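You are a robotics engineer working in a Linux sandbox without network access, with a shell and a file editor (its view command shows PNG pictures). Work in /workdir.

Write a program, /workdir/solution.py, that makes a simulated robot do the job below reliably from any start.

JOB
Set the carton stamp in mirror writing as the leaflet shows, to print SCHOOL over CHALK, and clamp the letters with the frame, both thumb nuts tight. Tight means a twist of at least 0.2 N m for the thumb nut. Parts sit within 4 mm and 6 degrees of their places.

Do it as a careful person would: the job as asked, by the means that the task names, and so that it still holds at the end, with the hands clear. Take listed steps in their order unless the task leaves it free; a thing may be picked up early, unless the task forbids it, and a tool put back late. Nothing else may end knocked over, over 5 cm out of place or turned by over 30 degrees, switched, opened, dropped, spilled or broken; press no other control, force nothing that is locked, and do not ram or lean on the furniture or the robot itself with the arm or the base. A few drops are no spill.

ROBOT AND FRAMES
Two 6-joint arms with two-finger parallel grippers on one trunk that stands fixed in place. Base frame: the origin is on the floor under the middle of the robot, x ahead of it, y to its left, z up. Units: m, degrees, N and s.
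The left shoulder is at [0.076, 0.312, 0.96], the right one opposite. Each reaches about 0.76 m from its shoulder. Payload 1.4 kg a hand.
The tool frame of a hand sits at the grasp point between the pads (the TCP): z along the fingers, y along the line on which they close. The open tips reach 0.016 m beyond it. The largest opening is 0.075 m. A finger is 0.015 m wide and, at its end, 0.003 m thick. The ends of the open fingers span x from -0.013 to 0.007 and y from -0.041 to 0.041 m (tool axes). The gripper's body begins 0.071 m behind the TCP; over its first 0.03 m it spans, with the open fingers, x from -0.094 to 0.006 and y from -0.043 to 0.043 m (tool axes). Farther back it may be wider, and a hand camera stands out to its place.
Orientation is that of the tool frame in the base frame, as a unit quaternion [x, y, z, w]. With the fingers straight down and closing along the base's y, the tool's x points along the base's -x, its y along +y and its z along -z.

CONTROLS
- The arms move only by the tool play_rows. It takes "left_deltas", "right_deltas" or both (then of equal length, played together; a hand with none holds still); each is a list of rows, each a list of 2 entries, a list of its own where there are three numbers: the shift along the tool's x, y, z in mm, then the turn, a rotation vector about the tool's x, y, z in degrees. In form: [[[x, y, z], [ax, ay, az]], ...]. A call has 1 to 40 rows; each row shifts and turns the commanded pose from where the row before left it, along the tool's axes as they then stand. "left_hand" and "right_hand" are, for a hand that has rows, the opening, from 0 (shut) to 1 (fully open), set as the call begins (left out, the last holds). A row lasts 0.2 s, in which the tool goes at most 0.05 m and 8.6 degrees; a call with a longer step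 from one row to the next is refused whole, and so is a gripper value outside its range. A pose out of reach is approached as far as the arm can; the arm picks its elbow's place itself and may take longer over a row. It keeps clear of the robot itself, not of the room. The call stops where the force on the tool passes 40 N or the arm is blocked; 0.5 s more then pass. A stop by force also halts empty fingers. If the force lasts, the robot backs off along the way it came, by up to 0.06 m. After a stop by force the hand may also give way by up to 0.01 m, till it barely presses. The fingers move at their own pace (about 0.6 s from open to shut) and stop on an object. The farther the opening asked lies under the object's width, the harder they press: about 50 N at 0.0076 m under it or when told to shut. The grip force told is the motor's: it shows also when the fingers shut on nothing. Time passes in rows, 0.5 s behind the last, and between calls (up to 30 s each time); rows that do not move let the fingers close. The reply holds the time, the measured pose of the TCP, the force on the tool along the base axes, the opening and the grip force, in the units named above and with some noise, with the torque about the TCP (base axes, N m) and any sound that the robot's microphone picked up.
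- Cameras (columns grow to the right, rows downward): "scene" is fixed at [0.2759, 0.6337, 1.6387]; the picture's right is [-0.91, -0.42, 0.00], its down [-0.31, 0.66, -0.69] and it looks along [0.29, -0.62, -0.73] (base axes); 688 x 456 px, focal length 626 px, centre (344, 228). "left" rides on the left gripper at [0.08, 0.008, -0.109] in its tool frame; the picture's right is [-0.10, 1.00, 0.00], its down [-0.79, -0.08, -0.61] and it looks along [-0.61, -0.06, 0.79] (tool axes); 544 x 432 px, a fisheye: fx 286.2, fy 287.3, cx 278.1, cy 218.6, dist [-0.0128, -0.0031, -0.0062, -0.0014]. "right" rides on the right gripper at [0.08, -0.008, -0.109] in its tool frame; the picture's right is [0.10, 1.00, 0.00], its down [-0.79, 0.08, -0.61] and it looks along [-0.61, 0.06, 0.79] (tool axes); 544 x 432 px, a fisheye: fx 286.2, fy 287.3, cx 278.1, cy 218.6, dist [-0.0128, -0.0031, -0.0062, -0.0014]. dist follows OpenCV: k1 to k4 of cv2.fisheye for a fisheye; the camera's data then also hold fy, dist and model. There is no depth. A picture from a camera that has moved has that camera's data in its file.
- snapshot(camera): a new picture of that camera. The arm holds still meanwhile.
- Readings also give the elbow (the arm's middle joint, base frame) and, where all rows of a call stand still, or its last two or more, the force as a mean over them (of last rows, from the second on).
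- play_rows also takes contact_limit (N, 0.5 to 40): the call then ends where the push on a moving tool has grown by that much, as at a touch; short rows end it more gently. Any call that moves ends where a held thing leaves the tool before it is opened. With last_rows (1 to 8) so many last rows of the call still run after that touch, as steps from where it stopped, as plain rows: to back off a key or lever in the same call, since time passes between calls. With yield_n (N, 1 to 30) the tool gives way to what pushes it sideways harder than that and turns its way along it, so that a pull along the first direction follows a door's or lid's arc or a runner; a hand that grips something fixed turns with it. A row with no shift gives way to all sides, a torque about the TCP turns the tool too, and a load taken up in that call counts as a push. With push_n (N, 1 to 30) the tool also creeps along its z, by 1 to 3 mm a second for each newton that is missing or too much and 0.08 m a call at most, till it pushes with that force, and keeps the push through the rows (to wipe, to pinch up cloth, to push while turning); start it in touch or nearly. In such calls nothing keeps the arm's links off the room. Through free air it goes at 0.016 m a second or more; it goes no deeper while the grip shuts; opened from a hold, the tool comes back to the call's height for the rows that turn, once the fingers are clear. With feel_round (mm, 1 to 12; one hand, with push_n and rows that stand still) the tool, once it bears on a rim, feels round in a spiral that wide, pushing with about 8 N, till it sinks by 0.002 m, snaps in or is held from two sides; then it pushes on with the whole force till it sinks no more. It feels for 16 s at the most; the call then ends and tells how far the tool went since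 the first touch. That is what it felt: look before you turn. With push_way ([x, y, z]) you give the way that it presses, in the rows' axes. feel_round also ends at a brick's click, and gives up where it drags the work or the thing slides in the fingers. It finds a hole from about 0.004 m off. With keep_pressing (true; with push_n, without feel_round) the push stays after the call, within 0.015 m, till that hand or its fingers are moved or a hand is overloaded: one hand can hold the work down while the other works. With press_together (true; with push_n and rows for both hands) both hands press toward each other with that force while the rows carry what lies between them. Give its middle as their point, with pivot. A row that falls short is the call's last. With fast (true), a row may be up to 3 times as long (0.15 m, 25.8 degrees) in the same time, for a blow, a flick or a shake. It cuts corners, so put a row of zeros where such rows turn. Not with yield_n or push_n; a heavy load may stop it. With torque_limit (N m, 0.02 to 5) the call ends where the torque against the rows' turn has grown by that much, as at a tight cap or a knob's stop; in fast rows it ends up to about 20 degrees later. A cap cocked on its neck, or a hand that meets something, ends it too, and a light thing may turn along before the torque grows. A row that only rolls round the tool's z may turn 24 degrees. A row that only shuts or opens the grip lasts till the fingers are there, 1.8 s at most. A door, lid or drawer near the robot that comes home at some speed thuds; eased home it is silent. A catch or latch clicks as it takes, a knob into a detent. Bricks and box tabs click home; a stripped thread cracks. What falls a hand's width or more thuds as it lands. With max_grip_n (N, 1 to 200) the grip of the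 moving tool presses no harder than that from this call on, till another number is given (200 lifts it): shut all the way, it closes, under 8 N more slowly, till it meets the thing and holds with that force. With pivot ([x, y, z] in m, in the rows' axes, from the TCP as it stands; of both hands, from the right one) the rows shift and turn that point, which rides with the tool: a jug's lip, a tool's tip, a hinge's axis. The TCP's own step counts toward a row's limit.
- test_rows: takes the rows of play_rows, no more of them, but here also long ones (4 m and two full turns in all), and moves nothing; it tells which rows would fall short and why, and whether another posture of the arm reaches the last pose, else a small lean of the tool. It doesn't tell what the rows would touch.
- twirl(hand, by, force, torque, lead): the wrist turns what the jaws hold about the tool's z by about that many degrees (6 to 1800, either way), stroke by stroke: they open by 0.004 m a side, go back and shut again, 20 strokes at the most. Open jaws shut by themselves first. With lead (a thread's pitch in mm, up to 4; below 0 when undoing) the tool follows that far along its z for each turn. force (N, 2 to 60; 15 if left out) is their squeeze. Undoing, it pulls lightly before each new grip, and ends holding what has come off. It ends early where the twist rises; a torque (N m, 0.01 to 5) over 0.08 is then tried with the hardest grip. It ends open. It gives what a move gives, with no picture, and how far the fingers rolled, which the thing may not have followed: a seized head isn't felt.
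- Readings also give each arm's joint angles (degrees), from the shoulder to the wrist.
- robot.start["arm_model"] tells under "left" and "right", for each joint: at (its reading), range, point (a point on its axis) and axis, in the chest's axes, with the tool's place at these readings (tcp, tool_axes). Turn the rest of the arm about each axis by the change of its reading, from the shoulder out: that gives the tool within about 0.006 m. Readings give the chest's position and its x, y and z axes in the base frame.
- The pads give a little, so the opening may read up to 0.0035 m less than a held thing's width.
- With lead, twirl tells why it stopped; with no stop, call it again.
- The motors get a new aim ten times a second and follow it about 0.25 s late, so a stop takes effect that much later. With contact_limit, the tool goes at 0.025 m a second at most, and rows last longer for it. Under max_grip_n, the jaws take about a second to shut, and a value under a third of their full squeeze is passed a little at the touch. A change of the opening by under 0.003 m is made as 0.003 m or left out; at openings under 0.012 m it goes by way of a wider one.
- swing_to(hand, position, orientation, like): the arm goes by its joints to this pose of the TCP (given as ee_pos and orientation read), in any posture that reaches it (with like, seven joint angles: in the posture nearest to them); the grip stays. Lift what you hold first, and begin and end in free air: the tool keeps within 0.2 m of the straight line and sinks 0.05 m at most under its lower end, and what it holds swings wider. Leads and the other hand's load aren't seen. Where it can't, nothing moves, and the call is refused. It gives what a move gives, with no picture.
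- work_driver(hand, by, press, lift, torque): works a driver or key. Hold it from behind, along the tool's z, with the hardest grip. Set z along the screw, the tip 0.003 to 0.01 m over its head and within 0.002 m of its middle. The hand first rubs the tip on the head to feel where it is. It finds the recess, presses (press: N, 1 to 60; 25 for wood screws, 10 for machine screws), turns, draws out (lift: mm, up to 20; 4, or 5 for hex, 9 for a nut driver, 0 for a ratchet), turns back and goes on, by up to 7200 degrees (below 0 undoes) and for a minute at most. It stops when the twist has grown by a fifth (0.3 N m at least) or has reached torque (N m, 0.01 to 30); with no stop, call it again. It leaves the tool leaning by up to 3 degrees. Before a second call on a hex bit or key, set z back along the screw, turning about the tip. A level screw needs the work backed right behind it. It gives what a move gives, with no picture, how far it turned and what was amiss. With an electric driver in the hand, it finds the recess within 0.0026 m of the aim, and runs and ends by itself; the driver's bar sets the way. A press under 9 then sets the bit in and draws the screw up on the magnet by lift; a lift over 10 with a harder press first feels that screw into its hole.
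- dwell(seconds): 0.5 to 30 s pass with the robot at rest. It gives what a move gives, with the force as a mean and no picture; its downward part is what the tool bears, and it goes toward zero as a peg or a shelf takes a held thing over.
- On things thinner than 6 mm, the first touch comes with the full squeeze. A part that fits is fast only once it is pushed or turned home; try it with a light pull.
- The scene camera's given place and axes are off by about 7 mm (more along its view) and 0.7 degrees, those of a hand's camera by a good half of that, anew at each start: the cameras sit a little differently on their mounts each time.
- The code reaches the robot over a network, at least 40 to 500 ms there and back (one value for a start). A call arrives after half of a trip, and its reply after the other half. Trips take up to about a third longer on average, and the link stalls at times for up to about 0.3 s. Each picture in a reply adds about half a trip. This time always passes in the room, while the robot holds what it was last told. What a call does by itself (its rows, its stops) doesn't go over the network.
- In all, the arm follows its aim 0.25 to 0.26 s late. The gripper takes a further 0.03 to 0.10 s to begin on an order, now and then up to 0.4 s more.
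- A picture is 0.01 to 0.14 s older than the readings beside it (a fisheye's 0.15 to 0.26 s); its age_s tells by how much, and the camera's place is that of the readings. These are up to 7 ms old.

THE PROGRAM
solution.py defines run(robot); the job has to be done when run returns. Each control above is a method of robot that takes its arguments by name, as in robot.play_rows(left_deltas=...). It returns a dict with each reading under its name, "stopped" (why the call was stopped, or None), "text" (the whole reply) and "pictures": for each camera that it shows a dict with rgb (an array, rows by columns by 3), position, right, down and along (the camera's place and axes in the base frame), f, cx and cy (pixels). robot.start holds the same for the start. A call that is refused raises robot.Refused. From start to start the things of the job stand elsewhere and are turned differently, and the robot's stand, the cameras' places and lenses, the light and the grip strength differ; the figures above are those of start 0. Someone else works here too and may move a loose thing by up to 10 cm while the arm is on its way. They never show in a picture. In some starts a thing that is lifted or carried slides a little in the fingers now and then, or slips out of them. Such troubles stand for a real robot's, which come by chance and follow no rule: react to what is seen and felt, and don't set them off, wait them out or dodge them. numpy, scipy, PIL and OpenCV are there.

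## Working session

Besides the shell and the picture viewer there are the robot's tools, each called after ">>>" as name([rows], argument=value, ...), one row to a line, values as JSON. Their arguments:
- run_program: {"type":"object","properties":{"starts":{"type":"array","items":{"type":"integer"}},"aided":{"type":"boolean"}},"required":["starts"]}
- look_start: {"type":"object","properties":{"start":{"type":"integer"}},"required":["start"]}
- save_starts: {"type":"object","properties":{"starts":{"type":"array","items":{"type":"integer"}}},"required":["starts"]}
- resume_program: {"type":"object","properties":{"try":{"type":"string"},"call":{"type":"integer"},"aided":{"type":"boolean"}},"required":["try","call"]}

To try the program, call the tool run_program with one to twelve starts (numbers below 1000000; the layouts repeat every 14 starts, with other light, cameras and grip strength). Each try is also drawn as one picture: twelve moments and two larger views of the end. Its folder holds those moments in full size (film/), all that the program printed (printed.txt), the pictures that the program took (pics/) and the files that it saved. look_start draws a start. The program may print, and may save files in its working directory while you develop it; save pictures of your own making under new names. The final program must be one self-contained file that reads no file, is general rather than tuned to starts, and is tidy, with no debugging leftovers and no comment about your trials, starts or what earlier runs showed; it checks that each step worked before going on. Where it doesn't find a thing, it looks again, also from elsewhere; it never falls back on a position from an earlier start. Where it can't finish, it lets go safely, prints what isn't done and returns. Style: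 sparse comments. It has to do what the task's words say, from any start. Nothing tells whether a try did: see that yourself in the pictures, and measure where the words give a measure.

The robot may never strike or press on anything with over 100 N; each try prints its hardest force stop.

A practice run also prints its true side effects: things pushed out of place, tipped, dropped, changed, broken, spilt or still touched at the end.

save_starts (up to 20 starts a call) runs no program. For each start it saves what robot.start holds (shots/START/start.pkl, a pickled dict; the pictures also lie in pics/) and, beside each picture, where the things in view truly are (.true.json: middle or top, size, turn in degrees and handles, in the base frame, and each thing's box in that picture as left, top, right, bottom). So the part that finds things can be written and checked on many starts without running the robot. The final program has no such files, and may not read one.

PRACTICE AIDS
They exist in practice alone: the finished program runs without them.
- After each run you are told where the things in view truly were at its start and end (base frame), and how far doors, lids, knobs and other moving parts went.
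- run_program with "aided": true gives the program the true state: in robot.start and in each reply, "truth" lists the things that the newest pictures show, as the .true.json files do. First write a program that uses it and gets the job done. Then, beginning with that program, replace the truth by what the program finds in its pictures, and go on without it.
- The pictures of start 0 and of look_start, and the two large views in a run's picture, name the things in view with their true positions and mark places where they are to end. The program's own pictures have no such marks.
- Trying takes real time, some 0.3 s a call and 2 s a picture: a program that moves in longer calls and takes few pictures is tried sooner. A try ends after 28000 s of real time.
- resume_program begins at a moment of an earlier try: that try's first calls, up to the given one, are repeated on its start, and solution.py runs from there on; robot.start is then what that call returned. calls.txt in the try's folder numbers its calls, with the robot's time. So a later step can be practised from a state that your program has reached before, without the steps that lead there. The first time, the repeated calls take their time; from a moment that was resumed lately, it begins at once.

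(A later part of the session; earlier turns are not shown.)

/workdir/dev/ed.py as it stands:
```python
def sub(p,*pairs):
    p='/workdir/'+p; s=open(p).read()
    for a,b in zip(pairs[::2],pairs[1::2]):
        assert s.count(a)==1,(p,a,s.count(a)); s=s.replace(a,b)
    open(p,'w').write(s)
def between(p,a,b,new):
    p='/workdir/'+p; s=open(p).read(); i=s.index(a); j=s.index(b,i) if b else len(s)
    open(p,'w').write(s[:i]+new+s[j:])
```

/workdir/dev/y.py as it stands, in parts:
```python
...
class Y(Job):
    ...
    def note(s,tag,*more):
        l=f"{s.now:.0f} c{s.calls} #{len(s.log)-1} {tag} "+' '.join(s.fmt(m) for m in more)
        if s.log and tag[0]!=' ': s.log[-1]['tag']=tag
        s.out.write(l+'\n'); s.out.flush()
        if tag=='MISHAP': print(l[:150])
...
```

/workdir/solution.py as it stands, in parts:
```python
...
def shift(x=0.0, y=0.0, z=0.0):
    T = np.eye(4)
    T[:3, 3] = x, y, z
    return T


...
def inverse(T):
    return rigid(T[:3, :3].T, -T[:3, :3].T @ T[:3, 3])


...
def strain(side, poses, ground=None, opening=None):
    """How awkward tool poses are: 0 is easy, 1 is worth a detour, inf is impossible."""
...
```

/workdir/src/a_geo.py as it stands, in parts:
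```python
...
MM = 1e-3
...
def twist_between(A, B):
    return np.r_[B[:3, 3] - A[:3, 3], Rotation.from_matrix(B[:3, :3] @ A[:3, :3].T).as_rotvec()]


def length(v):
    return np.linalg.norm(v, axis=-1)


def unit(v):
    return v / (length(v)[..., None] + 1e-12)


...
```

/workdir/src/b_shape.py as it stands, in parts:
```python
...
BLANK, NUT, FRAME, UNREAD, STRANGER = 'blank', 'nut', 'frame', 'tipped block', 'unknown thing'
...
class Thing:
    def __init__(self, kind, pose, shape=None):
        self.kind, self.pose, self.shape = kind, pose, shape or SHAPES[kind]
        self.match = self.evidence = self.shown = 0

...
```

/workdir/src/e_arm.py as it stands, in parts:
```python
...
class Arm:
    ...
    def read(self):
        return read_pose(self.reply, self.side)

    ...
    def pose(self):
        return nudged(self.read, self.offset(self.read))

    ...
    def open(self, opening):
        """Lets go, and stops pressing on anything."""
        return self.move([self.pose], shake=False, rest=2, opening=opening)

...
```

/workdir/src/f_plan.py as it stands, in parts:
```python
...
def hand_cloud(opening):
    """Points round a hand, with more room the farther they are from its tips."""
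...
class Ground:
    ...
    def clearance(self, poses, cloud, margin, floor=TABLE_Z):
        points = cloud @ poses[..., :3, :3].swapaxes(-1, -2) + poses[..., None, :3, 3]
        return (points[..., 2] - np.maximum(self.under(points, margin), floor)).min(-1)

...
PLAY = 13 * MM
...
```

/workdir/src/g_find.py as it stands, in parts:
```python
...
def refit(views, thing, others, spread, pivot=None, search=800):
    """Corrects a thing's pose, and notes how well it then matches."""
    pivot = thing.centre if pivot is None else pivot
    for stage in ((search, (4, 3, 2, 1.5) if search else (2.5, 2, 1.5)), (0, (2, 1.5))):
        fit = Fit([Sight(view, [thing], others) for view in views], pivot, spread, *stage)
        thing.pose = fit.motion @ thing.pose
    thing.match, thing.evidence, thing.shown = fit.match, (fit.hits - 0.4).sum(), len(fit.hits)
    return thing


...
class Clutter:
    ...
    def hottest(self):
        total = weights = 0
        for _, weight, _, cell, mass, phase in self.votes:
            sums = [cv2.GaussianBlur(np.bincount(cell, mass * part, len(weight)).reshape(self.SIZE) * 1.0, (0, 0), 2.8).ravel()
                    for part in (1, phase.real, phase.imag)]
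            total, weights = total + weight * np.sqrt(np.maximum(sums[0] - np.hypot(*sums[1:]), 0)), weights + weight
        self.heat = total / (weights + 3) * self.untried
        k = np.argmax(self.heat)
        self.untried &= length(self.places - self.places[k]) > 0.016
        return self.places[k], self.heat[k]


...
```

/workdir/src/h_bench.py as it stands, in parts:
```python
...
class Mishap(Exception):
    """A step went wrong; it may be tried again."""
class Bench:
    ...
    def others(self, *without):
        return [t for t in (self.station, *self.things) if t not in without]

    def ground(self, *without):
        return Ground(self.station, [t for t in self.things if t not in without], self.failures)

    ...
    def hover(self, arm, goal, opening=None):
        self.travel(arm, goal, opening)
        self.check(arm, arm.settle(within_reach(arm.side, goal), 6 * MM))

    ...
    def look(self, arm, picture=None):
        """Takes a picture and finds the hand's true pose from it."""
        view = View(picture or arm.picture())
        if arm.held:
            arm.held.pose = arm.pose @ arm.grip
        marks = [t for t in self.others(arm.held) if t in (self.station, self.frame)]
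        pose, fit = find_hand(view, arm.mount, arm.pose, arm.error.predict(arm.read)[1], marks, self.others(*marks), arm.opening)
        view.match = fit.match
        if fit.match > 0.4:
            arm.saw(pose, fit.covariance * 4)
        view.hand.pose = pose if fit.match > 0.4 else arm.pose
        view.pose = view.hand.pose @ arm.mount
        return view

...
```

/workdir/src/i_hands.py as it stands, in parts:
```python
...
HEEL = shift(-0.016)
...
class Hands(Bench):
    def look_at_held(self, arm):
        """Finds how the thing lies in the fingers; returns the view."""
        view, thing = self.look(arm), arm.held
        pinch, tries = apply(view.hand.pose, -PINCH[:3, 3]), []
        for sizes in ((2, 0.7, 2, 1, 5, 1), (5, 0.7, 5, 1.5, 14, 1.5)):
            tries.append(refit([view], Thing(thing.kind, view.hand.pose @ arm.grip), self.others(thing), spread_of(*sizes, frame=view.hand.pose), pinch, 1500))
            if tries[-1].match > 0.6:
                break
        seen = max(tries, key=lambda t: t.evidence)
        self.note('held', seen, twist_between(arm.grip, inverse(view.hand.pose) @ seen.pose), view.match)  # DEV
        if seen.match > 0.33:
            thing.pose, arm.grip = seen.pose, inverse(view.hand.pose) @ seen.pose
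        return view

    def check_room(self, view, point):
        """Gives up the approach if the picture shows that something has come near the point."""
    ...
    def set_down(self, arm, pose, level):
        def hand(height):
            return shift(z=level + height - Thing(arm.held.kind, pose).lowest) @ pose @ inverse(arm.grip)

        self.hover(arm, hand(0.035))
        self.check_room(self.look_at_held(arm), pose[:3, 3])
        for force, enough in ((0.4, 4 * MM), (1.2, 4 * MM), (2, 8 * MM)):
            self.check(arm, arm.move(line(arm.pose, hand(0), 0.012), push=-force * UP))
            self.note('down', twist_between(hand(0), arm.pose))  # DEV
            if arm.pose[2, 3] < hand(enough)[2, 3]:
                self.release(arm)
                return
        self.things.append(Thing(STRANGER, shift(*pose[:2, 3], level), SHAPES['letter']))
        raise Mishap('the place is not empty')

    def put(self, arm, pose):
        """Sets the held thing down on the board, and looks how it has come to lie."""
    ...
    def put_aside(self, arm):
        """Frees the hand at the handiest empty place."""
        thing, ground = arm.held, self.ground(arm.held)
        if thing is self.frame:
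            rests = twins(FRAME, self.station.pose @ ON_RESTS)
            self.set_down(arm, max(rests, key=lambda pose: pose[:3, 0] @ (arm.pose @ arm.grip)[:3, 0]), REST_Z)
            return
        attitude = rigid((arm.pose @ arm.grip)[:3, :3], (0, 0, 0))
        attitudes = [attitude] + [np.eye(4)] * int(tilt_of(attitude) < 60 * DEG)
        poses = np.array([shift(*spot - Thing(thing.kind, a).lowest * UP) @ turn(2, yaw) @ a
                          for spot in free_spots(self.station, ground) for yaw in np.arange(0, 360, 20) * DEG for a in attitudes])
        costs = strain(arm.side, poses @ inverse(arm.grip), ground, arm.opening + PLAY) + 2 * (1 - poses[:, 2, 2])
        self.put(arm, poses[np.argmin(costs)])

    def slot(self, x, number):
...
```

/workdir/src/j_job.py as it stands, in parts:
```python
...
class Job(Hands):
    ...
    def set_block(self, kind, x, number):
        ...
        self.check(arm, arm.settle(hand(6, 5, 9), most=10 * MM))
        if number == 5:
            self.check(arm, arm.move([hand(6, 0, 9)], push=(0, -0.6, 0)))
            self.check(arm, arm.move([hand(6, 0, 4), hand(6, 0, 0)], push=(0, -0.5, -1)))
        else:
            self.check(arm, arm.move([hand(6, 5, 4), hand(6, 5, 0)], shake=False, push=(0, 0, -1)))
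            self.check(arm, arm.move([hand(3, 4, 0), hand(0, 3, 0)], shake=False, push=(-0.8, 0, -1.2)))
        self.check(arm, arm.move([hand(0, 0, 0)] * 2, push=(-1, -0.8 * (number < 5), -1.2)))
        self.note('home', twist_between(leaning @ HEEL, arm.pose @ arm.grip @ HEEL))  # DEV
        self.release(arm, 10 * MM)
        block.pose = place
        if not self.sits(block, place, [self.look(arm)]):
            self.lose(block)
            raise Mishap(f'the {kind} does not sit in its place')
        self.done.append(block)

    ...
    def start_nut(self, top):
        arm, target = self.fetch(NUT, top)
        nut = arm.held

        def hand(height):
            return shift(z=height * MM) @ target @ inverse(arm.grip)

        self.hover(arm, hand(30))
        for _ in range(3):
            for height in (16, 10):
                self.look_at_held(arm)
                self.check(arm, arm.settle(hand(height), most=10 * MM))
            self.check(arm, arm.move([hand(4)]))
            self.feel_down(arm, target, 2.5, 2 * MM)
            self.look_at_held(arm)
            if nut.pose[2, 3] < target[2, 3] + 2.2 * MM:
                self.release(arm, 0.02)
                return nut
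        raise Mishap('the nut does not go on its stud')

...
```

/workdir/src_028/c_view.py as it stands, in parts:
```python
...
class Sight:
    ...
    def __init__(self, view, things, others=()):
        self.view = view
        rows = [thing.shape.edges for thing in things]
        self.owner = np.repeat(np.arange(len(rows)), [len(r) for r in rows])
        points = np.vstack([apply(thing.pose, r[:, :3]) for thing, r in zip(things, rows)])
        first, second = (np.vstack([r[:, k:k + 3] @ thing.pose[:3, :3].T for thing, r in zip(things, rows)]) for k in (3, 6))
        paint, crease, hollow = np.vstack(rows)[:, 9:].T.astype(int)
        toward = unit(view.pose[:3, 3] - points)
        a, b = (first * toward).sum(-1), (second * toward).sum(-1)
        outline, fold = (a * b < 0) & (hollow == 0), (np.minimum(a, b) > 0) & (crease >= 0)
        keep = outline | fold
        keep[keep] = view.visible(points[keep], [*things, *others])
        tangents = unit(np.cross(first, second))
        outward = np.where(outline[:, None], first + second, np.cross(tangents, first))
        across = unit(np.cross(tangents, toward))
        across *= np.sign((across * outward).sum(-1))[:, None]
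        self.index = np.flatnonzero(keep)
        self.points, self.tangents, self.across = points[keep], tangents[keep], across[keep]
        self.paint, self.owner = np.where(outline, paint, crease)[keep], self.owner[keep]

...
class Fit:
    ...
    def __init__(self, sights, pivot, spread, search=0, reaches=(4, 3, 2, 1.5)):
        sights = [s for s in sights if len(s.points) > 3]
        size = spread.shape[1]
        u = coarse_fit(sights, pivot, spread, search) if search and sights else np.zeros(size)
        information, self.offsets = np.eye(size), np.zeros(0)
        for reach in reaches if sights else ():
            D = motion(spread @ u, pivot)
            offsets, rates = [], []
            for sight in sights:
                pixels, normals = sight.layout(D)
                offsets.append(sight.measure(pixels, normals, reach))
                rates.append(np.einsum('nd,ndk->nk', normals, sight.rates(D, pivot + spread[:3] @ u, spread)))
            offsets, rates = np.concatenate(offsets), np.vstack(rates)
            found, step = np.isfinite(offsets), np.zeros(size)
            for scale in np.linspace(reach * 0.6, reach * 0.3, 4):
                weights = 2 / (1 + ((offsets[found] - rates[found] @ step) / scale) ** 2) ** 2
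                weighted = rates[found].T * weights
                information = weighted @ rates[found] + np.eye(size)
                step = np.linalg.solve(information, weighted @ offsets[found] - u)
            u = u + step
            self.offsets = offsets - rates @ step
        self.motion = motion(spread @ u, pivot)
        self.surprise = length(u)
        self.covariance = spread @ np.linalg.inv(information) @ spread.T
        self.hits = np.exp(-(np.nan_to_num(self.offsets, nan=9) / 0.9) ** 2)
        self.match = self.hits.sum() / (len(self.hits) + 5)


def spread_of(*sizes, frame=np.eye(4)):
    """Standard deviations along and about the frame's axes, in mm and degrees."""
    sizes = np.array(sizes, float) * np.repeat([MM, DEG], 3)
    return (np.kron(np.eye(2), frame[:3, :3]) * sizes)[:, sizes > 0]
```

View /workdir/tmp/a.png

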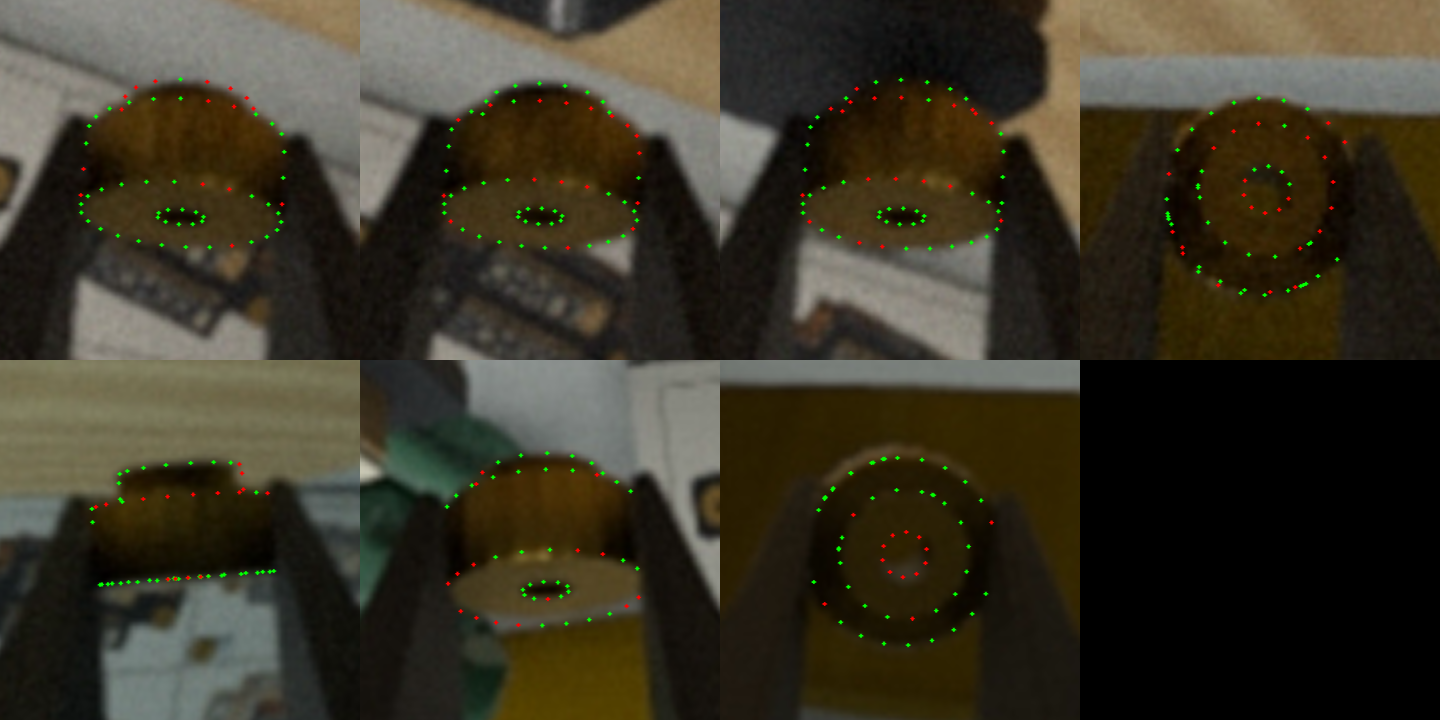

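```bash
cd /workdir && rm -rf src_031 && cp -r src src_031 && python - <<'E'
exec(open('dev/ed.py').read())
sub('src/i_hands.py',
"""        for sizes in ((2, 0.7, 2, 1, 5, 1), (5, 0.7, 5, 1.5, 14, 1.5)):
            tries.append(refit([view], Thing(thing.kind, view.hand.pose @ arm.grip), self.others(thing), spread_of(*sizes, frame=view.hand.pose), pinch, 1500))
""",
"""        gaze = unit(pinch - view.pose[:3, 3])
        for sizes in ((2, 0.7, 2, 1, 5, 1), (5, 0.7, 5, 1.5, 14, 1.5)):
            spread = spread_of(*sizes, frame=view.hand.pose)
            if thing.kind == NUT:  # its outline tells little of how far off it is
                spread[:3] -= 0.65 * np.outer(gaze, gaze @ spread[:3])
            tries.append(refit([view], Thing(thing.kind, view.hand.pose @ arm.grip), self.others(thing), spread, pinch, 1500))
""",
"""        self.hover(arm, hand(0.035))
        self.check_room(self.look_at_held(arm), pose[:3, 3])
""",
"""        planned = hand(0)
        self.hover(arm, hand(0.035))
        self.check_room(self.look_at_held(arm), pose[:3, 3])
        before, now = self.ground(arm.held).clearance(np.array([planned, hand(0)]), hand_cloud(arm.opening + PLAY), 2)
        if now < min(before, 0) - 4 * MM:
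            raise Mishap(f'the {arm.held.kind} has slid in the fingers')
""")
sub('src/j_job.py',
"""        self.note('home', twist_between(leaning @ HEEL, arm.pose @ arm.grip @ HEEL))  # DEV
""",
"""        heel = twist_between(leaning @ HEEL, arm.pose @ arm.grip @ HEEL)
        self.note('home', heel)  # DEV
        if heel[2] - heel[0] > 6 * MM:
            raise Mishap(f'the {kind} has caught on the rim')
""",
"""            if nut.pose[2, 3] < target[2, 3] + 2.2 * MM:
""",
"""            off = twist_between(target, nut.pose)
            if off[2] < 2.2 * MM and length(off[:2]) < 5 * MM:
""")
E
for f in runs/029*/notes.txt runs/03*/notes.txt; do grep -B1 " arc " $f | grep "held nut" | awk '{printf "%s ",$8}'; done; echo
for f in runs/029*/notes.txt runs/03*/notes.txt; do grep -B1 " down " $f | grep " held " | sed 's/.*\[//; s/\].*//' ; done | awk '{n++; if ($5>5||$5<-5) {a++; print}} END{print n,a}'
```

```text
(-0,103,825) (-1,-101,824) (-1,101,824) (-1,-102,824) (2,101,822) (-1,-100,824) (-0,102,824) (-0,-101,824) (-1,103,824) (-1,-100,823) (0,103,824) (-2,-102,825) (1,102,823) (-1,-101,824) (1,101,824) (-1,-103,824) (1,101,824) (-2,-101,824) (0,102,824) (-1,-101,824) (1,102,824) (-1,-101,825) (1,101,823) (-1,-100,824) (-12,97,825) (-0,101,825) (-2,-101,824) (-1,103,824) (-2,-102,824) (1,102,825) (-1,-101,825) (0,101,824) (-3,-102,825) 
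2.5 -0.2 -1.6 0.6 8.5 -0.9
-4.1 -0.6 -0.7 0.6 5.5 -1.1
1.6 -0.0 -0.2 -0.6 6.4 0.1
-1.9 0.2 -2.7 0.2 5.6 1.0
3.5 -0.2 -0.1 0.0 8.1 -0.2
-3.4 0.0 9.0 0.7 6.9 -0.2
-1.9 0.4 5.3 0.1 5.7 -0.8
1.5 -0.1 0.3 0.4 7.2 0.1
61 8
```

```bash
cd /workdir && python - <<'E'
exec(open('dev/ed.py').read())
sub('src/i_hands.py',
"""        costs = strain(arm.side, poses @ inverse(arm.grip), ground, arm.opening + PLAY) + 2 * (1 - poses[:, 2, 2])
        self.put(arm, poses[np.argmin(costs)])
""",
"""        costs = [strain(arm.side, shift(z=gap * MM) @ poses @ inverse(arm.grip), ground, arm.opening + PLAY) + gap for gap in (0, 4, 10)]
        self.put(arm, poses[np.argmin(np.min(costs, 0) + 2 * (1 - poses[:, 2, 2]))])
""")
sub('src/b_shape.py',"self.match = self.evidence = self.shown = 0","self.match = self.evidence = 0")
sub('src/g_find.py',"thing.match, thing.evidence, thing.shown = fit.match, (fit.hits - 0.4).sum(), len(fit.hits)","thing.match, thing.evidence = fit.match, (fit.hits - 0.4).sum()",
"""        self.heat = total / (weights + 3) * self.untried
        k = np.argmax(self.heat)""","""        heat = total / (weights + 3) * self.untried
        k = np.argmax(heat)""","return self.places[k], self.heat[k]","return self.places[k], heat[k]")
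sub('src/h_bench.py',"        view.match = fit.match\n","        view.match = fit.match  # DEV\n")
sub('src/c_view.py',"        self.surprise = length(u)\n","","        self.index = np.flatnonzero(keep)\n","")
E
grep -n -E "\.shown|surprise|\.index\b[^(]|\.heat" src/*.py dev/y.py; ./build.sh full; wc -l solution.py
```

```text
1945 solution.py
```

>>> run_program(starts=[30,31,32,37,38,39,43,49,47,45,44,46])

```text
start 30: the program ran to its end; ended at 1706 s after 711 calls; force stops 0; side effects: none; picture: runs/032_start30/film.png
truly, at the start (base frame, m): letter s block middle [0.567, -0.39, 0.766], turned -153.0 degrees; letter c block middle [0.442, 0.204, 0.75], turned 105.0 degrees; letter h block middle [0.434, -0.407, 0.766], turned 179.0 degrees; letter o block middle [0.514, 0.065, 0.766], turned -37.0 degrees; letter o block middle [0.42, -0.35, 0.766], turned -90.0 degrees; letter l block middle [0.581, 0.068, 0.766], turned 25.0 degrees; letter c block middle [0.417, 0.234, 0.755], turned 2.0 degrees; letter h block middle [0.623, -0.382, 0.766], turned -91.0 degrees; letter a block middle [0.527, -0.467, 0.766], turned 179.0 degrees; letter l block middle [0.656, 0.04, 0.766], turned 39.0 degrees; letter k block middle [0.489, 0.175, 0.766], turned -72.0 degrees; blank block middle [0.604, 0.159, 0.764], turned 135.0 degrees; clamp frame middle [0.42, -0.17, 0.771], turned -90.0 degrees; thumb nut middle [0.545, 0.157, 0.758], turned 100.0 degrees; thumb nut middle [0.474, -0.467, 0.758], turned 128.0 degrees; stamp kit board middle [0.52, -0.17, 0.762], turned -90.0 degrees
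truly, at the end (base frame, m): letter s block middle [0.58, -0.221, 0.812], turned -90.0 degrees; letter c block middle [0.529, -0.22, 0.812], turned -91.0 degrees; letter h block middle [0.58, -0.181, 0.812], turned -90.0 degrees; letter o block middle [0.581, -0.141, 0.812], turned -90.0 degrees; letter o block middle [0.581, -0.161, 0.812], turned 90.0 degrees; letter l block middle [0.529, -0.161, 0.812], turned -90.0 degrees; letter c block middle [0.58, -0.201, 0.812], turned -90.0 degrees; letter h block middle [0.529, -0.2, 0.812], turned -91.0 degrees; letter a block middle [0.529, -0.18, 0.812], turned -91.0 degrees; letter l block middle [0.581, -0.121, 0.812], turned -91.0 degrees; letter k block middle [0.529, -0.141, 0.812], turned -90.0 degrees; blank block middle [0.529, -0.12, 0.81], turned 90.0 degrees; clamp frame middle [0.554, -0.169, 0.807], turned -91.0 degrees; thumb nut middle [0.555, -0.069, 0.818], turned 41.0 degrees; thumb nut middle [0.554, -0.271, 0.818], turned 95.0 degrees; letter e block middle [0.49, -0.41, 0.766], turned -90.0 degrees
676 c266 #77 MISHAP the right arm stopped: stopped in row 8 (right hand): the held thing left the tool; the commanded pose is now the measured one
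finished 1705.6 711 130 2891

start 31: the program ran to its end; ended at 1447 s after 616 calls; force stops 0; side effects: none; picture: runs/032_start31/film.png
truly, at the start (base frame, m): letter s block middle [0.588, -0.271, 0.766], turned -8.0 degrees; letter c block middle [0.532, 0.303, 0.766], turned -7.0 degrees; letter h block middle [0.651, -0.189, 0.766], turned 48.0 degrees; letter o block middle [0.487, 0.32, 0.766], turned 27.0 degrees; letter o block middle [0.408, -0.201, 0.766], turned 9.0 degrees; letter l block middle [0.447, 0.201, 0.766], turned -86.0 degrees; letter c block middle [0.631, 0.225, 0.766], turned -159.0 degrees; letter h block middle [0.637, -0.261, 0.766], turned -20.0 degrees; letter a block middle [0.566, -0.362, 0.766], turned 38.0 degrees; letter l block middle [0.517, 0.37, 0.755], turned -21.0 degrees; letter k block middle [0.606, 0.313, 0.766], turned 96.0 degrees; blank block middle [0.483, 0.252, 0.764], turned 82.0 degrees; clamp frame middle [0.42, -0.02, 0.771], turned -90.0 degrees; thumb nut middle [0.473, 0.368, 0.747], turned 19.0 degrees; thumb nut middle [0.406, -0.353, 0.758], turned 58.0 degrees; letter e block middle [0.49, -0.26, 0.766], turned -90.0 degrees
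truly, at the end (base frame, m): letter s block middle [0.58, -0.07, 0.812], turned -91.0 degrees; letter c block middle [0.529, -0.069, 0.812], turned -91.0 degrees; letter h block middle [0.581, -0.031, 0.812], turned 89.0 degrees; letter o block middle [0.581, 0.009, 0.812], turned -91.0 degrees; letter o block middle [0.581, -0.011, 0.812], turned 89.0 degrees; letter l block middle [0.581, 0.029, 0.812], turned -90.0 degrees; letter c block middle [0.581, -0.05, 0.812], turned -91.0 degrees; letter h block middle [0.529, -0.049, 0.812], turned 89.0 degrees; letter a block middle [0.529, -0.03, 0.812], turned -91.0 degrees; letter l block middle [0.53, -0.01, 0.812], turned -91.0 degrees; letter k block middle [0.53, 0.01, 0.812], turned -91.0 degrees; blank block middle [0.53, 0.03, 0.81], turned -91.0 degrees; clamp frame middle [0.555, -0.021, 0.807], turned -91.0 degrees; thumb nut middle [0.556, 0.081, 0.818], turned -21.0 degrees; thumb nut middle [0.554, -0.121, 0.818], turned -36.0 degrees; letter e block middle [0.49, -0.26, 0.766], turned -90.0 degrees
finished 1446.5 616 99 2675

start 32: the program ran to its end; ended at 2048 s after 776 calls; force stops 0; side effects: none; picture: runs/032_start32/film.png
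truly, at the start (base frame, m): letter s block middle [0.585, -0.317, 0.766], turned 97.0 degrees; letter c block middle [0.676, 0.054, 0.766], turned -28.0 degrees; letter h block middle [0.481, -0.338, 0.766], turned 87.0 degrees; letter o block middle [0.478, 0.229, 0.755], turned -59.0 degrees; letter o block middle [0.692, -0.287, 0.766], turned 15.0 degrees; letter l block middle [0.575, 0.204, 0.755], turned -174.0 degrees; letter c block middle [0.47, 0.07, 0.766], turned -90.0 degrees; letter h block middle [0.487, -0.388, 0.766], turned 103.0 degrees; letter a block middle [0.446, -0.465, 0.766], turned 98.0 degrees; letter l block middle [0.523, 0.056, 0.766], turned 2.0 degrees; letter k block middle [0.693, 0.001, 0.766], turned 49.0 degrees; blank block middle [0.54, 0.203, 0.75], turned 38.0 degrees; clamp frame middle [0.47, -0.17, 0.771], turned -90.0 degrees; thumb nut middle [0.656, 0.157, 0.758], turned -49.0 degrees; thumb nut middle [0.665, -0.455, 0.758], turned 148.0 degrees; letter e block middle [0.54, -0.41, 0.766], turned -90.0 degrees
truly, at the end (base frame, m): letter s block middle [0.631, -0.221, 0.812], turned -90.0 degrees; letter c block middle [0.579, -0.219, 0.812], turned -91.0 degrees; letter h block middle [0.631, -0.182, 0.812], turned -90.0 degrees; letter o block middle [0.631, -0.142, 0.812], turned -90.0 degrees; letter o block middle [0.631, -0.162, 0.812], turned 90.0 degrees; letter l block middle [0.58, -0.16, 0.812], turned -91.0 degrees; letter c block middle [0.631, -0.202, 0.812], turned -90.0 degrees; letter h block middle [0.579, -0.2, 0.812], turned -91.0 degrees; letter a block middle [0.58, -0.18, 0.812], turned -91.0 degrees; letter l block middle [0.631, -0.122, 0.812], turned -91.0 degrees; letter k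 block middle [0.58, -0.14, 0.812], turned -91.0 degrees; blank block middle [0.58, -0.12, 0.81], turned 89.0 degrees; clamp frame middle [0.605, -0.171, 0.807], turned -90.0 degrees; thumb nut middle [0.606, -0.069, 0.818], turned -96.0 degrees; thumb nut middle [0.604, -0.271, 0.818], turned 100.0 degrees; letter e block middle [0.54, -0.41, 0.766], turned -90.0 degrees
456 c163 #48 MISHAP the right arm stopped: something is in the way
1627 c612 #117 MISHAP the right arm stopped: stopped in row 6 (right hand): the held thing left the tool; the commanded pose is now the measured one
finished 2048.0 776 133 3492

start 37: the program ran to its end; ended at 1544 s after 634 calls; force stops 0; side effects: none; picture: runs/032_start37/film.png
truly, at the start (base frame, m): letter s block middle [0.626, -0.296, 0.766], turned -43.0 degrees; letter c block middle [0.56, 0.106, 0.766], turned 58.0 degrees; letter h block middle [0.434, -0.353, 0.766], turned -44.0 degrees; letter o block middle [0.489, 0.221, 0.766], turned 22.0 degrees; letter o block middle [0.42, -0.3, 0.766], turned -90.0 degrees; letter l block middle [0.625, 0.111, 0.766], turned 159.0 degrees; letter c block middle [0.54, 0.056, 0.766], turned -48.0 degrees; letter h block middle [0.595, -0.372, 0.766], turned -9.0 degrees; letter a block middle [0.488, -0.487, 0.755], turned 69.0 degrees; letter l block middle [0.442, 0.269, 0.755], turned 179.0 degrees; letter k block middle [0.618, 0.041, 0.766], turned 148.0 degrees; blank block middle [0.557, 0.215, 0.764], turned 88.0 degrees; clamp frame middle [0.42, -0.12, 0.771], turned -90.0 degrees; thumb nut middle [0.42, 0.18, 0.758], turned -90.0 degrees; thumb nut middle [0.388, -0.421, 0.758], turned 170.0 degrees; letter e block middle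 [0.49, -0.36, 0.766], turned -90.0 degrees
truly, at the end (base frame, m): letter s block middle [0.581, -0.171, 0.812], turned -90.0 degrees; letter c block middle [0.581, -0.151, 0.812], turned -90.0 degrees; letter h block middle [0.529, -0.151, 0.812], turned 89.0 degrees; letter o block middle [0.582, -0.092, 0.812], turned -91.0 degrees; letter o block middle [0.581, -0.112, 0.812], turned 89.0 degrees; letter l block middle [0.582, -0.072, 0.812], turned -90.0 degrees; letter c block middle [0.529, -0.17, 0.812], turned -91.0 degrees; letter h block middle [0.581, -0.131, 0.812], turned 89.0 degrees; letter a block middle [0.529, -0.131, 0.812], turned -91.0 degrees; letter l block middle [0.53, -0.111, 0.812], turned -91.0 degrees; letter k block middle [0.53, -0.091, 0.812], turned -91.0 degrees; blank block middle [0.53, -0.07, 0.81], turned 90.0 degrees; clamp frame middle [0.556, -0.121, 0.807], turned -91.0 degrees; thumb nut middle [0.556, -0.019, 0.818], turned -88.0 degrees; thumb nut middle [0.554, -0.221, 0.818], turned 76.0 degrees; letter e block middle [0.49, -0.36, 0.766], turned -90.0 degrees
finished 1543.8 634 107 2681

start 38: the program ran to its end; ended at 1465 s after 639 calls; force stops 0; side effects: none; picture: runs/032_start38/film.png
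truly, at the start (base frame, m): letter s block middle [0.513, -0.248, 0.766], turned 98.0 degrees; letter c block middle [0.54, 0.148, 0.766], turned -9.0 degrees; letter h block middle [0.598, -0.142, 0.766], turned -78.0 degrees; letter o block middle [0.477, 0.359, 0.755], turned -74.0 degrees; letter o block middle [0.565, -0.268, 0.766], turned 7.0 degrees; letter l block middle [0.451, 0.275, 0.766], turned -78.0 degrees; letter c block middle [0.585, 0.191, 0.766], turned -123.0 degrees; letter h block middle [0.594, -0.02, 0.766], turned -157.0 degrees; letter a block middle [0.43, -0.366, 0.766], turned -12.0 degrees; letter l block middle [0.376, 0.215, 0.766], turned 152.0 degrees; letter k block middle [0.461, 0.173, 0.766], turned 50.0 degrees; blank block middle [0.416, 0.375, 0.753], turned 71.0 degrees; clamp frame middle [0.37, -0.02, 0.771], turned -90.0 degrees; thumb nut middle [0.589, 0.277, 0.758], turned -93.0 degrees; thumb nut middle [0.526, -0.362, 0.758], turned 46.0 degrees; letter e block middle [0.44, -0.26, 0.766], turned -90.0 degrees
truly, at the end (base frame, m): letter s block middle [0.53, -0.071, 0.812], turned -91.0 degrees; letter c block middle [0.53, -0.051, 0.812], turned -91.0 degrees; letter h block middle [0.53, -0.031, 0.812], turned -91.0 degrees; letter o block middle [0.531, 0.009, 0.812], turned -91.0 degrees; letter o block middle [0.531, -0.011, 0.812], turned 89.0 degrees; letter l block middle [0.479, -0.011, 0.812], turned -91.0 degrees; letter c block middle [0.479, -0.07, 0.812], turned -91.0 degrees; letter h block middle [0.479, -0.05, 0.812], turned -91.0 degrees; letter a block middle [0.479, -0.031, 0.812], turned -91.0 degrees; letter l block middle [0.531, 0.028, 0.812], turned -91.0 degrees; letter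 k block middle [0.479, 0.009, 0.812], turned -91.0 degrees; blank block middle [0.48, 0.03, 0.81], turned -91.0 degrees; clamp frame middle [0.504, -0.021, 0.807], turned -91.0 degrees; thumb nut middle [0.506, 0.081, 0.818], turned -177.0 degrees; thumb nut middle [0.504, -0.121, 0.818], turned 10.0 degrees; letter e block middle [0.44, -0.26, 0.766], turned -90.0 degrees
345 c141 #44 MISHAP the O is not where it was
finished 1465.1 639 108 2738

start 39: the program ran to its end; ended at 1527 s after 658 calls; force stops 0; side effects: none; picture: runs/032_start39/film.png
truly, at the start (base frame, m): letter s block middle [0.649, -0.267, 0.766], turned 24.0 degrees; letter c block middle [0.414, 0.306, 0.755], turned -154.0 degrees; letter h block middle [0.637, -0.22, 0.766], turned -70.0 degrees; letter o block middle [0.625, 0.087, 0.766], turned 148.0 degrees; letter o block middle [0.447, -0.251, 0.766], turned 61.0 degrees; letter l block middle [0.503, 0.121, 0.766], turned -30.0 degrees; letter c block middle [0.569, 0.272, 0.766], turned -56.0 degrees; letter h block middle [0.428, -0.294, 0.766], turned -94.0 degrees; letter a block middle [0.338, -0.371, 0.755], turned -102.0 degrees; letter l block middle [0.453, 0.086, 0.766], turned -3.0 degrees; letter k block middle [0.621, 0.14, 0.766], turned 130.0 degrees; blank block middle [0.465, 0.238, 0.764], turned 165.0 degrees; clamp frame middle [0.42, -0.07, 0.771], turned -90.0 degrees; thumb nut middle [0.467, 0.302, 0.747], turned -27.0 degrees; thumb nut middle [0.416, -0.403, 0.758], turned 44.0 degrees; letter r block middle [0.49, -0.25, 0.766], turned 0.0 degrees
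truly, at the end (base frame, m): letter s block middle [0.58, -0.12, 0.812], turned -91.0 degrees; letter c block middle [0.529, -0.12, 0.812], turned -91.0 degrees; letter h block middle [0.529, -0.1, 0.812], turned -91.0 degrees; letter o block middle [0.581, -0.041, 0.812], turned -91.0 degrees; letter o block middle [0.581, -0.061, 0.812], turned -91.0 degrees; letter l block middle [0.581, -0.021, 0.812], turned -91.0 degrees; letter c block middle [0.58, -0.101, 0.812], turned -91.0 degrees; letter h block middle [0.581, -0.081, 0.812], turned -91.0 degrees; letter a block middle [0.529, -0.08, 0.812], turned -91.0 degrees; letter l block middle [0.529, -0.06, 0.812], turned -91.0 degrees; letter k block middle [0.53, -0.041, 0.812], turned -91.0 degrees; blank block middle [0.53, -0.02, 0.81], turned 90.0 degrees; clamp frame middle [0.555, -0.072, 0.807], turned -90.0 degrees; thumb nut middle [0.556, 0.03, 0.818], turned -38.0 degrees; thumb nut middle [0.554, -0.172, 0.818], turned -58.0 degrees; letter e block middle [0.49, -0.31, 0.766], turned -90.0 degrees
finished 1527.2 658 110 2729

start 43: the program ran to its end; ended at 1790 s after 709 calls; force stops 0; side effects: none; picture: runs/032_start43/film.png
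truly, at the start (base frame, m): letter s block middle [0.641, -0.172, 0.766], turned -100.0 degrees; letter c block middle [0.466, 0.165, 0.766], turned 87.0 degrees; letter h block middle [0.587, -0.234, 0.766], turned 174.0 degrees; letter o block middle [0.561, 0.181, 0.766], turned 32.0 degrees; letter o block middle [0.47, -0.2, 0.766], turned -90.0 degrees; letter l block middle [0.465, 0.362, 0.755], turned 97.0 degrees; letter c block middle [0.547, 0.229, 0.766], turned -79.0 degrees; letter h block middle [0.648, -0.248, 0.766], turned 3.0 degrees; letter a block middle [0.602, -0.311, 0.766], turned -172.0 degrees; letter l block middle [0.496, 0.206, 0.766], turned -178.0 degrees; letter k block middle [0.592, 0.306, 0.766], turned -35.0 degrees; blank block middle [0.69, 0.245, 0.764], turned -37.0 degrees; clamp frame middle [0.47, -0.02, 0.771], turned -90.0 degrees; thumb nut middle [0.558, 0.343, 0.752], turned 175.0 degrees; thumb nut middle [0.51, -0.38, 0.752], turned -50.0 degrees; letter e block middle [0.54, -0.26, 0.766], turned -90.0 degrees
truly, at the end (base frame, m): letter s block middle [0.63, -0.071, 0.812], turned -91.0 degrees; letter c block middle [0.63, -0.051, 0.812], turned -91.0 degrees; letter h block middle [0.631, -0.031, 0.812], turned -91.0 degrees; letter o block middle [0.631, -0.011, 0.812], turned -91.0 degrees; letter o block middle [0.631, 0.008, 0.812], turned -91.0 degrees; letter l block middle [0.579, -0.011, 0.812], turned -91.0 degrees; letter c block middle [0.579, -0.07, 0.812], turned -90.0 degrees; letter h block middle [0.579, -0.05, 0.812], turned 89.0 degrees; letter a block middle [0.579, -0.03, 0.812], turned -91.0 degrees; letter l block middle [0.631, 0.028, 0.812], turned -91.0 degrees; letter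 k block middle [0.579, 0.009, 0.812], turned -91.0 degrees; blank block middle [0.58, 0.029, 0.81], turned -91.0 degrees; clamp frame middle [0.605, -0.02, 0.807], turned -90.0 degrees; thumb nut middle [0.606, 0.081, 0.818], turned -47.0 degrees; thumb nut middle [0.604, -0.121, 0.818], turned -22.0 degrees; letter e block middle [0.54, -0.26, 0.766], turned -90.0 degrees
1629 c638 #116 MISHAP the fingers missed the nut
finished 1789.7 709 122 3125

start 49: the program ran to its end; ended at 2713 s after 1008 calls; force stops 0; side effects: none; picture: runs/032_start49/film.png
truly, at the start (base frame, m): letter s block middle [0.708, -0.237, 0.766], turned 99.0 degrees; letter c block middle [0.673, 0.152, 0.766], turned 118.0 degrees; letter h block middle [0.707, -0.29, 0.766], turned 36.0 degrees; letter o block middle [0.65, 0.097, 0.766], turned 39.0 degrees; letter o block middle [0.499, -0.318, 0.766], turned 69.0 degrees; letter l block middle [0.493, 0.063, 0.766], turned -159.0 degrees; letter c block middle [0.476, 0.228, 0.766], turned -8.0 degrees; letter h block middle [0.48, -0.371, 0.766], turned 178.0 degrees; letter a block middle [0.432, -0.494, 0.755], turned -180.0 degrees; letter l block middle [0.547, 0.125, 0.766], turned 124.0 degrees; letter k block middle [0.589, 0.263, 0.754], turned 162.0 degrees; blank block middle [0.497, 0.126, 0.764], turned -177.0 degrees; clamp frame middle [0.47, -0.12, 0.771], turned -90.0 degrees; thumb nut middle [0.539, 0.071, 0.758], turned -160.0 degrees; thumb nut middle [0.489, -0.444, 0.758], turned 10.0 degrees; letter r block middle [0.54, -0.3, 0.766], turned 0.0 degrees
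truly, at the end (base frame, m): letter s block middle [0.63, -0.171, 0.812], turned -90.0 degrees; letter c block middle [0.63, -0.151, 0.812], turned -91.0 degrees; letter h block middle [0.579, -0.151, 0.812], turned 89.0 degrees; letter o block middle [0.631, -0.092, 0.812], turned -91.0 degrees; letter o block middle [0.631, -0.112, 0.812], turned 89.0 degrees; letter l block middle [0.631, -0.072, 0.812], turned -90.0 degrees; letter c block middle [0.579, -0.171, 0.812], turned -91.0 degrees; letter h block middle [0.631, -0.131, 0.812], turned -91.0 degrees; letter a block middle [0.579, -0.131, 0.812], turned -91.0 degrees; letter l block middle [0.58, -0.111, 0.812], turned -91.0 degrees; letter k block middle [0.58, -0.092, 0.812], turned -90.0 degrees; blank block middle [0.58, -0.072, 0.81], turned 90.0 degrees; clamp frame middle [0.605, -0.121, 0.807], turned -90.0 degrees; thumb nut middle [0.606, -0.019, 0.818], turned 133.0 degrees; thumb nut middle [0.604, -0.221, 0.818], turned -22.0 degrees; letter e block middle [0.54, -0.36, 0.766], turned -90.0 degrees
229 c68 #38 MISHAP there is no S that a hand can take
492 c131 #65 MISHAP the S has slid in the fingers
626 c186 #78 MISHAP the C has slid in the fingers
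666 c202 #82 MISHAP the C has slid in the fingers
704 c219 #86 MISHAP the C has slid in the fingers
758 c241 #93 MISHAP the C has slid in the fingers
814 c264 #100 MISHAP the C has slid in the fingers
finished 2713.3 1008 211 4044

start 47: the program ran to its end; ended at 1698 s after 692 calls; force stops 0; side effects: none; picture: runs/032_start47/film.png
truly, at the start (base frame, m): letter s block middle [0.49, -0.166, 0.766], turned -111.0 degrees; letter c block middle [0.588, 0.259, 0.766], turned 97.0 degrees; letter h block middle [0.596, -0.053, 0.766], turned 115.0 degrees; letter o block middle [0.471, 0.173, 0.766], turned 60.0 degrees; letter o block middle [0.506, -0.278, 0.766], turned 155.0 degrees; letter l block middle [0.446, 0.281, 0.766], turned 71.0 degrees; letter c block middle [0.534, 0.269, 0.766], turned -177.0 degrees; letter h block middle [0.377, -0.267, 0.766], turned -38.0 degrees; letter a block middle [0.422, -0.398, 0.755], turned 25.0 degrees; letter l block middle [0.368, 0.364, 0.75], turned 69.0 degrees; letter k block middle [0.543, 0.366, 0.75], turned -130.0 degrees; blank block middle [0.351, 0.237, 0.764], turned 64.0 degrees; clamp frame middle [0.37, -0.02, 0.771], turned -90.0 degrees; thumb nut middle [0.537, 0.173, 0.758], turned 120.0 degrees; thumb nut middle [0.576, -0.333, 0.758], turned 156.0 degrees; letter e block middle [0.44, -0.26, 0.766], turned -90.0 degrees
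truly, at the end (base frame, m): letter s block middle [0.53, -0.071, 0.812], turned -91.0 degrees; letter c block middle [0.53, -0.051, 0.812], turned -91.0 degrees; letter h block middle [0.478, -0.05, 0.812], turned 89.0 degrees; letter o block middle [0.531, -0.012, 0.812], turned -91.0 degrees; letter o block middle [0.531, 0.008, 0.812], turned -91.0 degrees; letter l block middle [0.531, 0.028, 0.812], turned -91.0 degrees; letter c block middle [0.478, -0.07, 0.812], turned -91.0 degrees; letter h block middle [0.53, -0.031, 0.812], turned 89.0 degrees; letter a block middle [0.479, -0.03, 0.812], turned -91.0 degrees; letter l block middle [0.479, -0.011, 0.812], turned -91.0 degrees; letter k block middle [0.479, 0.009, 0.812], turned -91.0 degrees; blank block middle [0.48, 0.03, 0.81], turned -91.0 degrees; clamp frame middle [0.504, -0.021, 0.807], turned -91.0 degrees; thumb nut middle [0.506, 0.081, 0.818], turned 51.0 degrees; thumb nut middle [0.504, -0.121, 0.818], turned 139.0 degrees; letter e block middle [0.44, -0.26, 0.766], turned -90.0 degrees
357 c135 #47 MISHAP something has been moved
656 c262 #72 MISHAP the L is not where it was
finished 1698.1 692 128 3000

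start 45: the program ran to its end; ended at 1483 s after 626 calls; force stops 0; side effects: none; picture: runs/032_start45/film.png
truly, at the start (base frame, m): letter s block middle [0.588, -0.271, 0.766], turned -8.0 degrees; letter c block middle [0.532, 0.303, 0.766], turned -7.0 degrees; letter h block middle [0.651, -0.189, 0.766], turned 48.0 degrees; letter o block middle [0.487, 0.32, 0.766], turned 27.0 degrees; letter o block middle [0.408, -0.201, 0.766], turned 9.0 degrees; letter l block middle [0.447, 0.201, 0.766], turned -86.0 degrees; letter c block middle [0.631, 0.225, 0.766], turned -159.0 degrees; letter h block middle [0.637, -0.261, 0.766], turned -20.0 degrees; letter a block middle [0.566, -0.362, 0.766], turned 38.0 degrees; letter l block middle [0.517, 0.37, 0.755], turned -21.0 degrees; letter k block middle [0.606, 0.313, 0.766], turned 96.0 degrees; blank block middle [0.483, 0.252, 0.764], turned 82.0 degrees; clamp frame middle [0.42, -0.02, 0.771], turned -90.0 degrees; thumb nut middle [0.473, 0.368, 0.747], turned 19.0 degrees; thumb nut middle [0.406, -0.353, 0.758], turned 58.0 degrees; letter e block middle [0.49, -0.26, 0.766], turned -90.0 degrees
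truly, at the end (base frame, m): letter s block middle [0.58, -0.071, 0.812], turned -91.0 degrees; letter c block middle [0.529, -0.07, 0.812], turned -91.0 degrees; letter h block middle [0.58, -0.031, 0.812], turned 89.0 degrees; letter o block middle [0.581, 0.008, 0.812], turned -91.0 degrees; letter o block middle [0.581, -0.011, 0.812], turned 89.0 degrees; letter l block middle [0.581, 0.028, 0.812], turned -91.0 degrees; letter c block middle [0.58, -0.051, 0.812], turned -91.0 degrees; letter h block middle [0.529, -0.05, 0.812], turned 89.0 degrees; letter a block middle [0.529, -0.031, 0.812], turned -91.0 degrees; letter l block middle [0.529, -0.011, 0.812], turned -91.0 degrees; letter k block middle [0.53, 0.009, 0.812], turned -91.0 degrees; blank block middle [0.53, 0.029, 0.81], turned -90.0 degrees; clamp frame middle [0.555, -0.02, 0.807], turned -90.0 degrees; thumb nut middle [0.556, 0.081, 0.818], turned -127.0 degrees; thumb nut middle [0.554, -0.121, 0.818], turned -52.0 degrees; letter e block middle [0.49, -0.26, 0.766], turned -90.0 degrees
472 c197 #53 MISHAP the right arm stopped: stopped in row 6 (right hand): the held thing left the tool; the commanded pose is now the measured one
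finished 1483.1 626 103 2750

start 44: the program ran to its end; ended at 1693 s after 691 calls; force stops 0; side effects: none; picture: runs/032_start44/film.png
truly, at the start (base frame, m): letter s block middle [0.567, -0.39, 0.766], turned -153.0 degrees; letter c block middle [0.442, 0.204, 0.75], turned 105.0 degrees; letter h block middle [0.434, -0.407, 0.766], turned 179.0 degrees; letter o block middle [0.514, 0.065, 0.766], turned -37.0 degrees; letter o block middle [0.42, -0.35, 0.766], turned -90.0 degrees; letter l block middle [0.581, 0.068, 0.766], turned 25.0 degrees; letter c block middle [0.417, 0.234, 0.755], turned 2.0 degrees; letter h block middle [0.623, -0.382, 0.766], turned -91.0 degrees; letter a block middle [0.527, -0.467, 0.766], turned 179.0 degrees; letter l block middle [0.656, 0.04, 0.766], turned 39.0 degrees; letter k block middle [0.489, 0.175, 0.766], turned -72.0 degrees; blank block middle [0.604, 0.159, 0.764], turned 135.0 degrees; clamp frame middle [0.42, -0.17, 0.771], turned -90.0 degrees; thumb nut middle [0.545, 0.157, 0.758], turned 100.0 degrees; thumb nut middle [0.474, -0.467, 0.758], turned 128.0 degrees; letter e block middle [0.49, -0.41, 0.766], turned -90.0 degrees
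truly, at the end (base frame, m): letter s block middle [0.58, -0.221, 0.812], turned -91.0 degrees; letter c block middle [0.529, -0.22, 0.812], turned -91.0 degrees; letter h block middle [0.529, -0.2, 0.812], turned -91.0 degrees; letter o block middle [0.581, -0.161, 0.812], turned -91.0 degrees; letter o block middle [0.581, -0.142, 0.812], turned 89.0 degrees; letter l block middle [0.53, -0.161, 0.812], turned -91.0 degrees; letter c block middle [0.58, -0.201, 0.812], turned -91.0 degrees; letter h block middle [0.581, -0.181, 0.812], turned 89.0 degrees; letter a block middle [0.529, -0.18, 0.812], turned -91.0 degrees; letter l block middle [0.581, -0.121, 0.812], turned -90.0 degrees; letter k block middle [0.53, -0.141, 0.812], turned -91.0 degrees; blank block middle [0.53, -0.121, 0.81], turned 90.0 degrees; clamp frame middle [0.555, -0.169, 0.807], turned -91.0 degrees; thumb nut middle [0.556, -0.069, 0.818], turned 26.0 degrees; thumb nut middle [0.554, -0.271, 0.818], turned 95.0 degrees; letter e block middle [0.49, -0.41, 0.766], turned -90.0 degrees
604 c228 #68 MISHAP the C is not where it was
finished 1692.7 691 132 3136

start 46: the program ran to its end; ended at 2043 s after 864 calls; force stops 0; side effects: none; picture: runs/032_start46/film.png
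truly, at the start (base frame, m): letter s block middle [0.585, -0.317, 0.766], turned 97.0 degrees; letter c block middle [0.676, 0.054, 0.766], turned -28.0 degrees; letter h block middle [0.481, -0.338, 0.766], turned 87.0 degrees; letter o block middle [0.478, 0.229, 0.755], turned -59.0 degrees; letter o block middle [0.692, -0.287, 0.766], turned 15.0 degrees; letter l block middle [0.575, 0.204, 0.755], turned -174.0 degrees; letter c block middle [0.47, 0.07, 0.766], turned -90.0 degrees; letter h block middle [0.487, -0.388, 0.766], turned 103.0 degrees; letter a block middle [0.446, -0.465, 0.766], turned 98.0 degrees; letter l block middle [0.523, 0.056, 0.766], turned 2.0 degrees; letter k block middle [0.693, 0.001, 0.766], turned 49.0 degrees; blank block middle [0.54, 0.203, 0.75], turned 38.0 degrees; clamp frame middle [0.47, -0.17, 0.771], turned -90.0 degrees; thumb nut middle [0.656, 0.157, 0.758], turned -49.0 degrees; thumb nut middle [0.665, -0.455, 0.758], turned 148.0 degrees; letter e block middle [0.54, -0.41, 0.766], turned -90.0 degrees
truly, at the end (base frame, m): letter s block middle [0.631, -0.22, 0.812], turned -91.0 degrees; letter c block middle [0.631, -0.2, 0.812], turned -91.0 degrees; letter h block middle [0.579, -0.199, 0.812], turned -91.0 degrees; letter o block middle [0.632, -0.14, 0.812], turned -91.0 degrees; letter o block middle [0.632, -0.16, 0.812], turned 89.0 degrees; letter l block middle [0.58, -0.159, 0.812], turned -91.0 degrees; letter c block middle [0.579, -0.219, 0.812], turned -91.0 degrees; letter h block middle [0.632, -0.18, 0.812], turned -91.0 degrees; letter a block middle [0.58, -0.179, 0.812], turned -91.0 degrees; letter l block middle [0.632, -0.12, 0.812], turned -91.0 degrees; letter k block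 middle [0.58, -0.139, 0.812], turned -91.0 degrees; blank block middle [0.58, -0.119, 0.81], turned 89.0 degrees; clamp frame middle [0.606, -0.171, 0.807], turned -91.0 degrees; thumb nut middle [0.606, -0.069, 0.818], turned -162.0 degrees; thumb nut middle [0.604, -0.271, 0.818], turned 103.0 degrees; letter e block middle [0.54, -0.41, 0.766], turned -90.0 degrees
105 c35 #23 MISHAP the O is not where it was
310 c121 #40 MISHAP the H has caught on the rim
504 c205 #56 MISHAP the right arm stopped: something is in the way
946 c391 #92 MISHAP the left arm stopped: stopped in row 4 (left hand): the held thing left the tool; the commanded pose is now the measured one
finished 2042.9 864 155 3430
```

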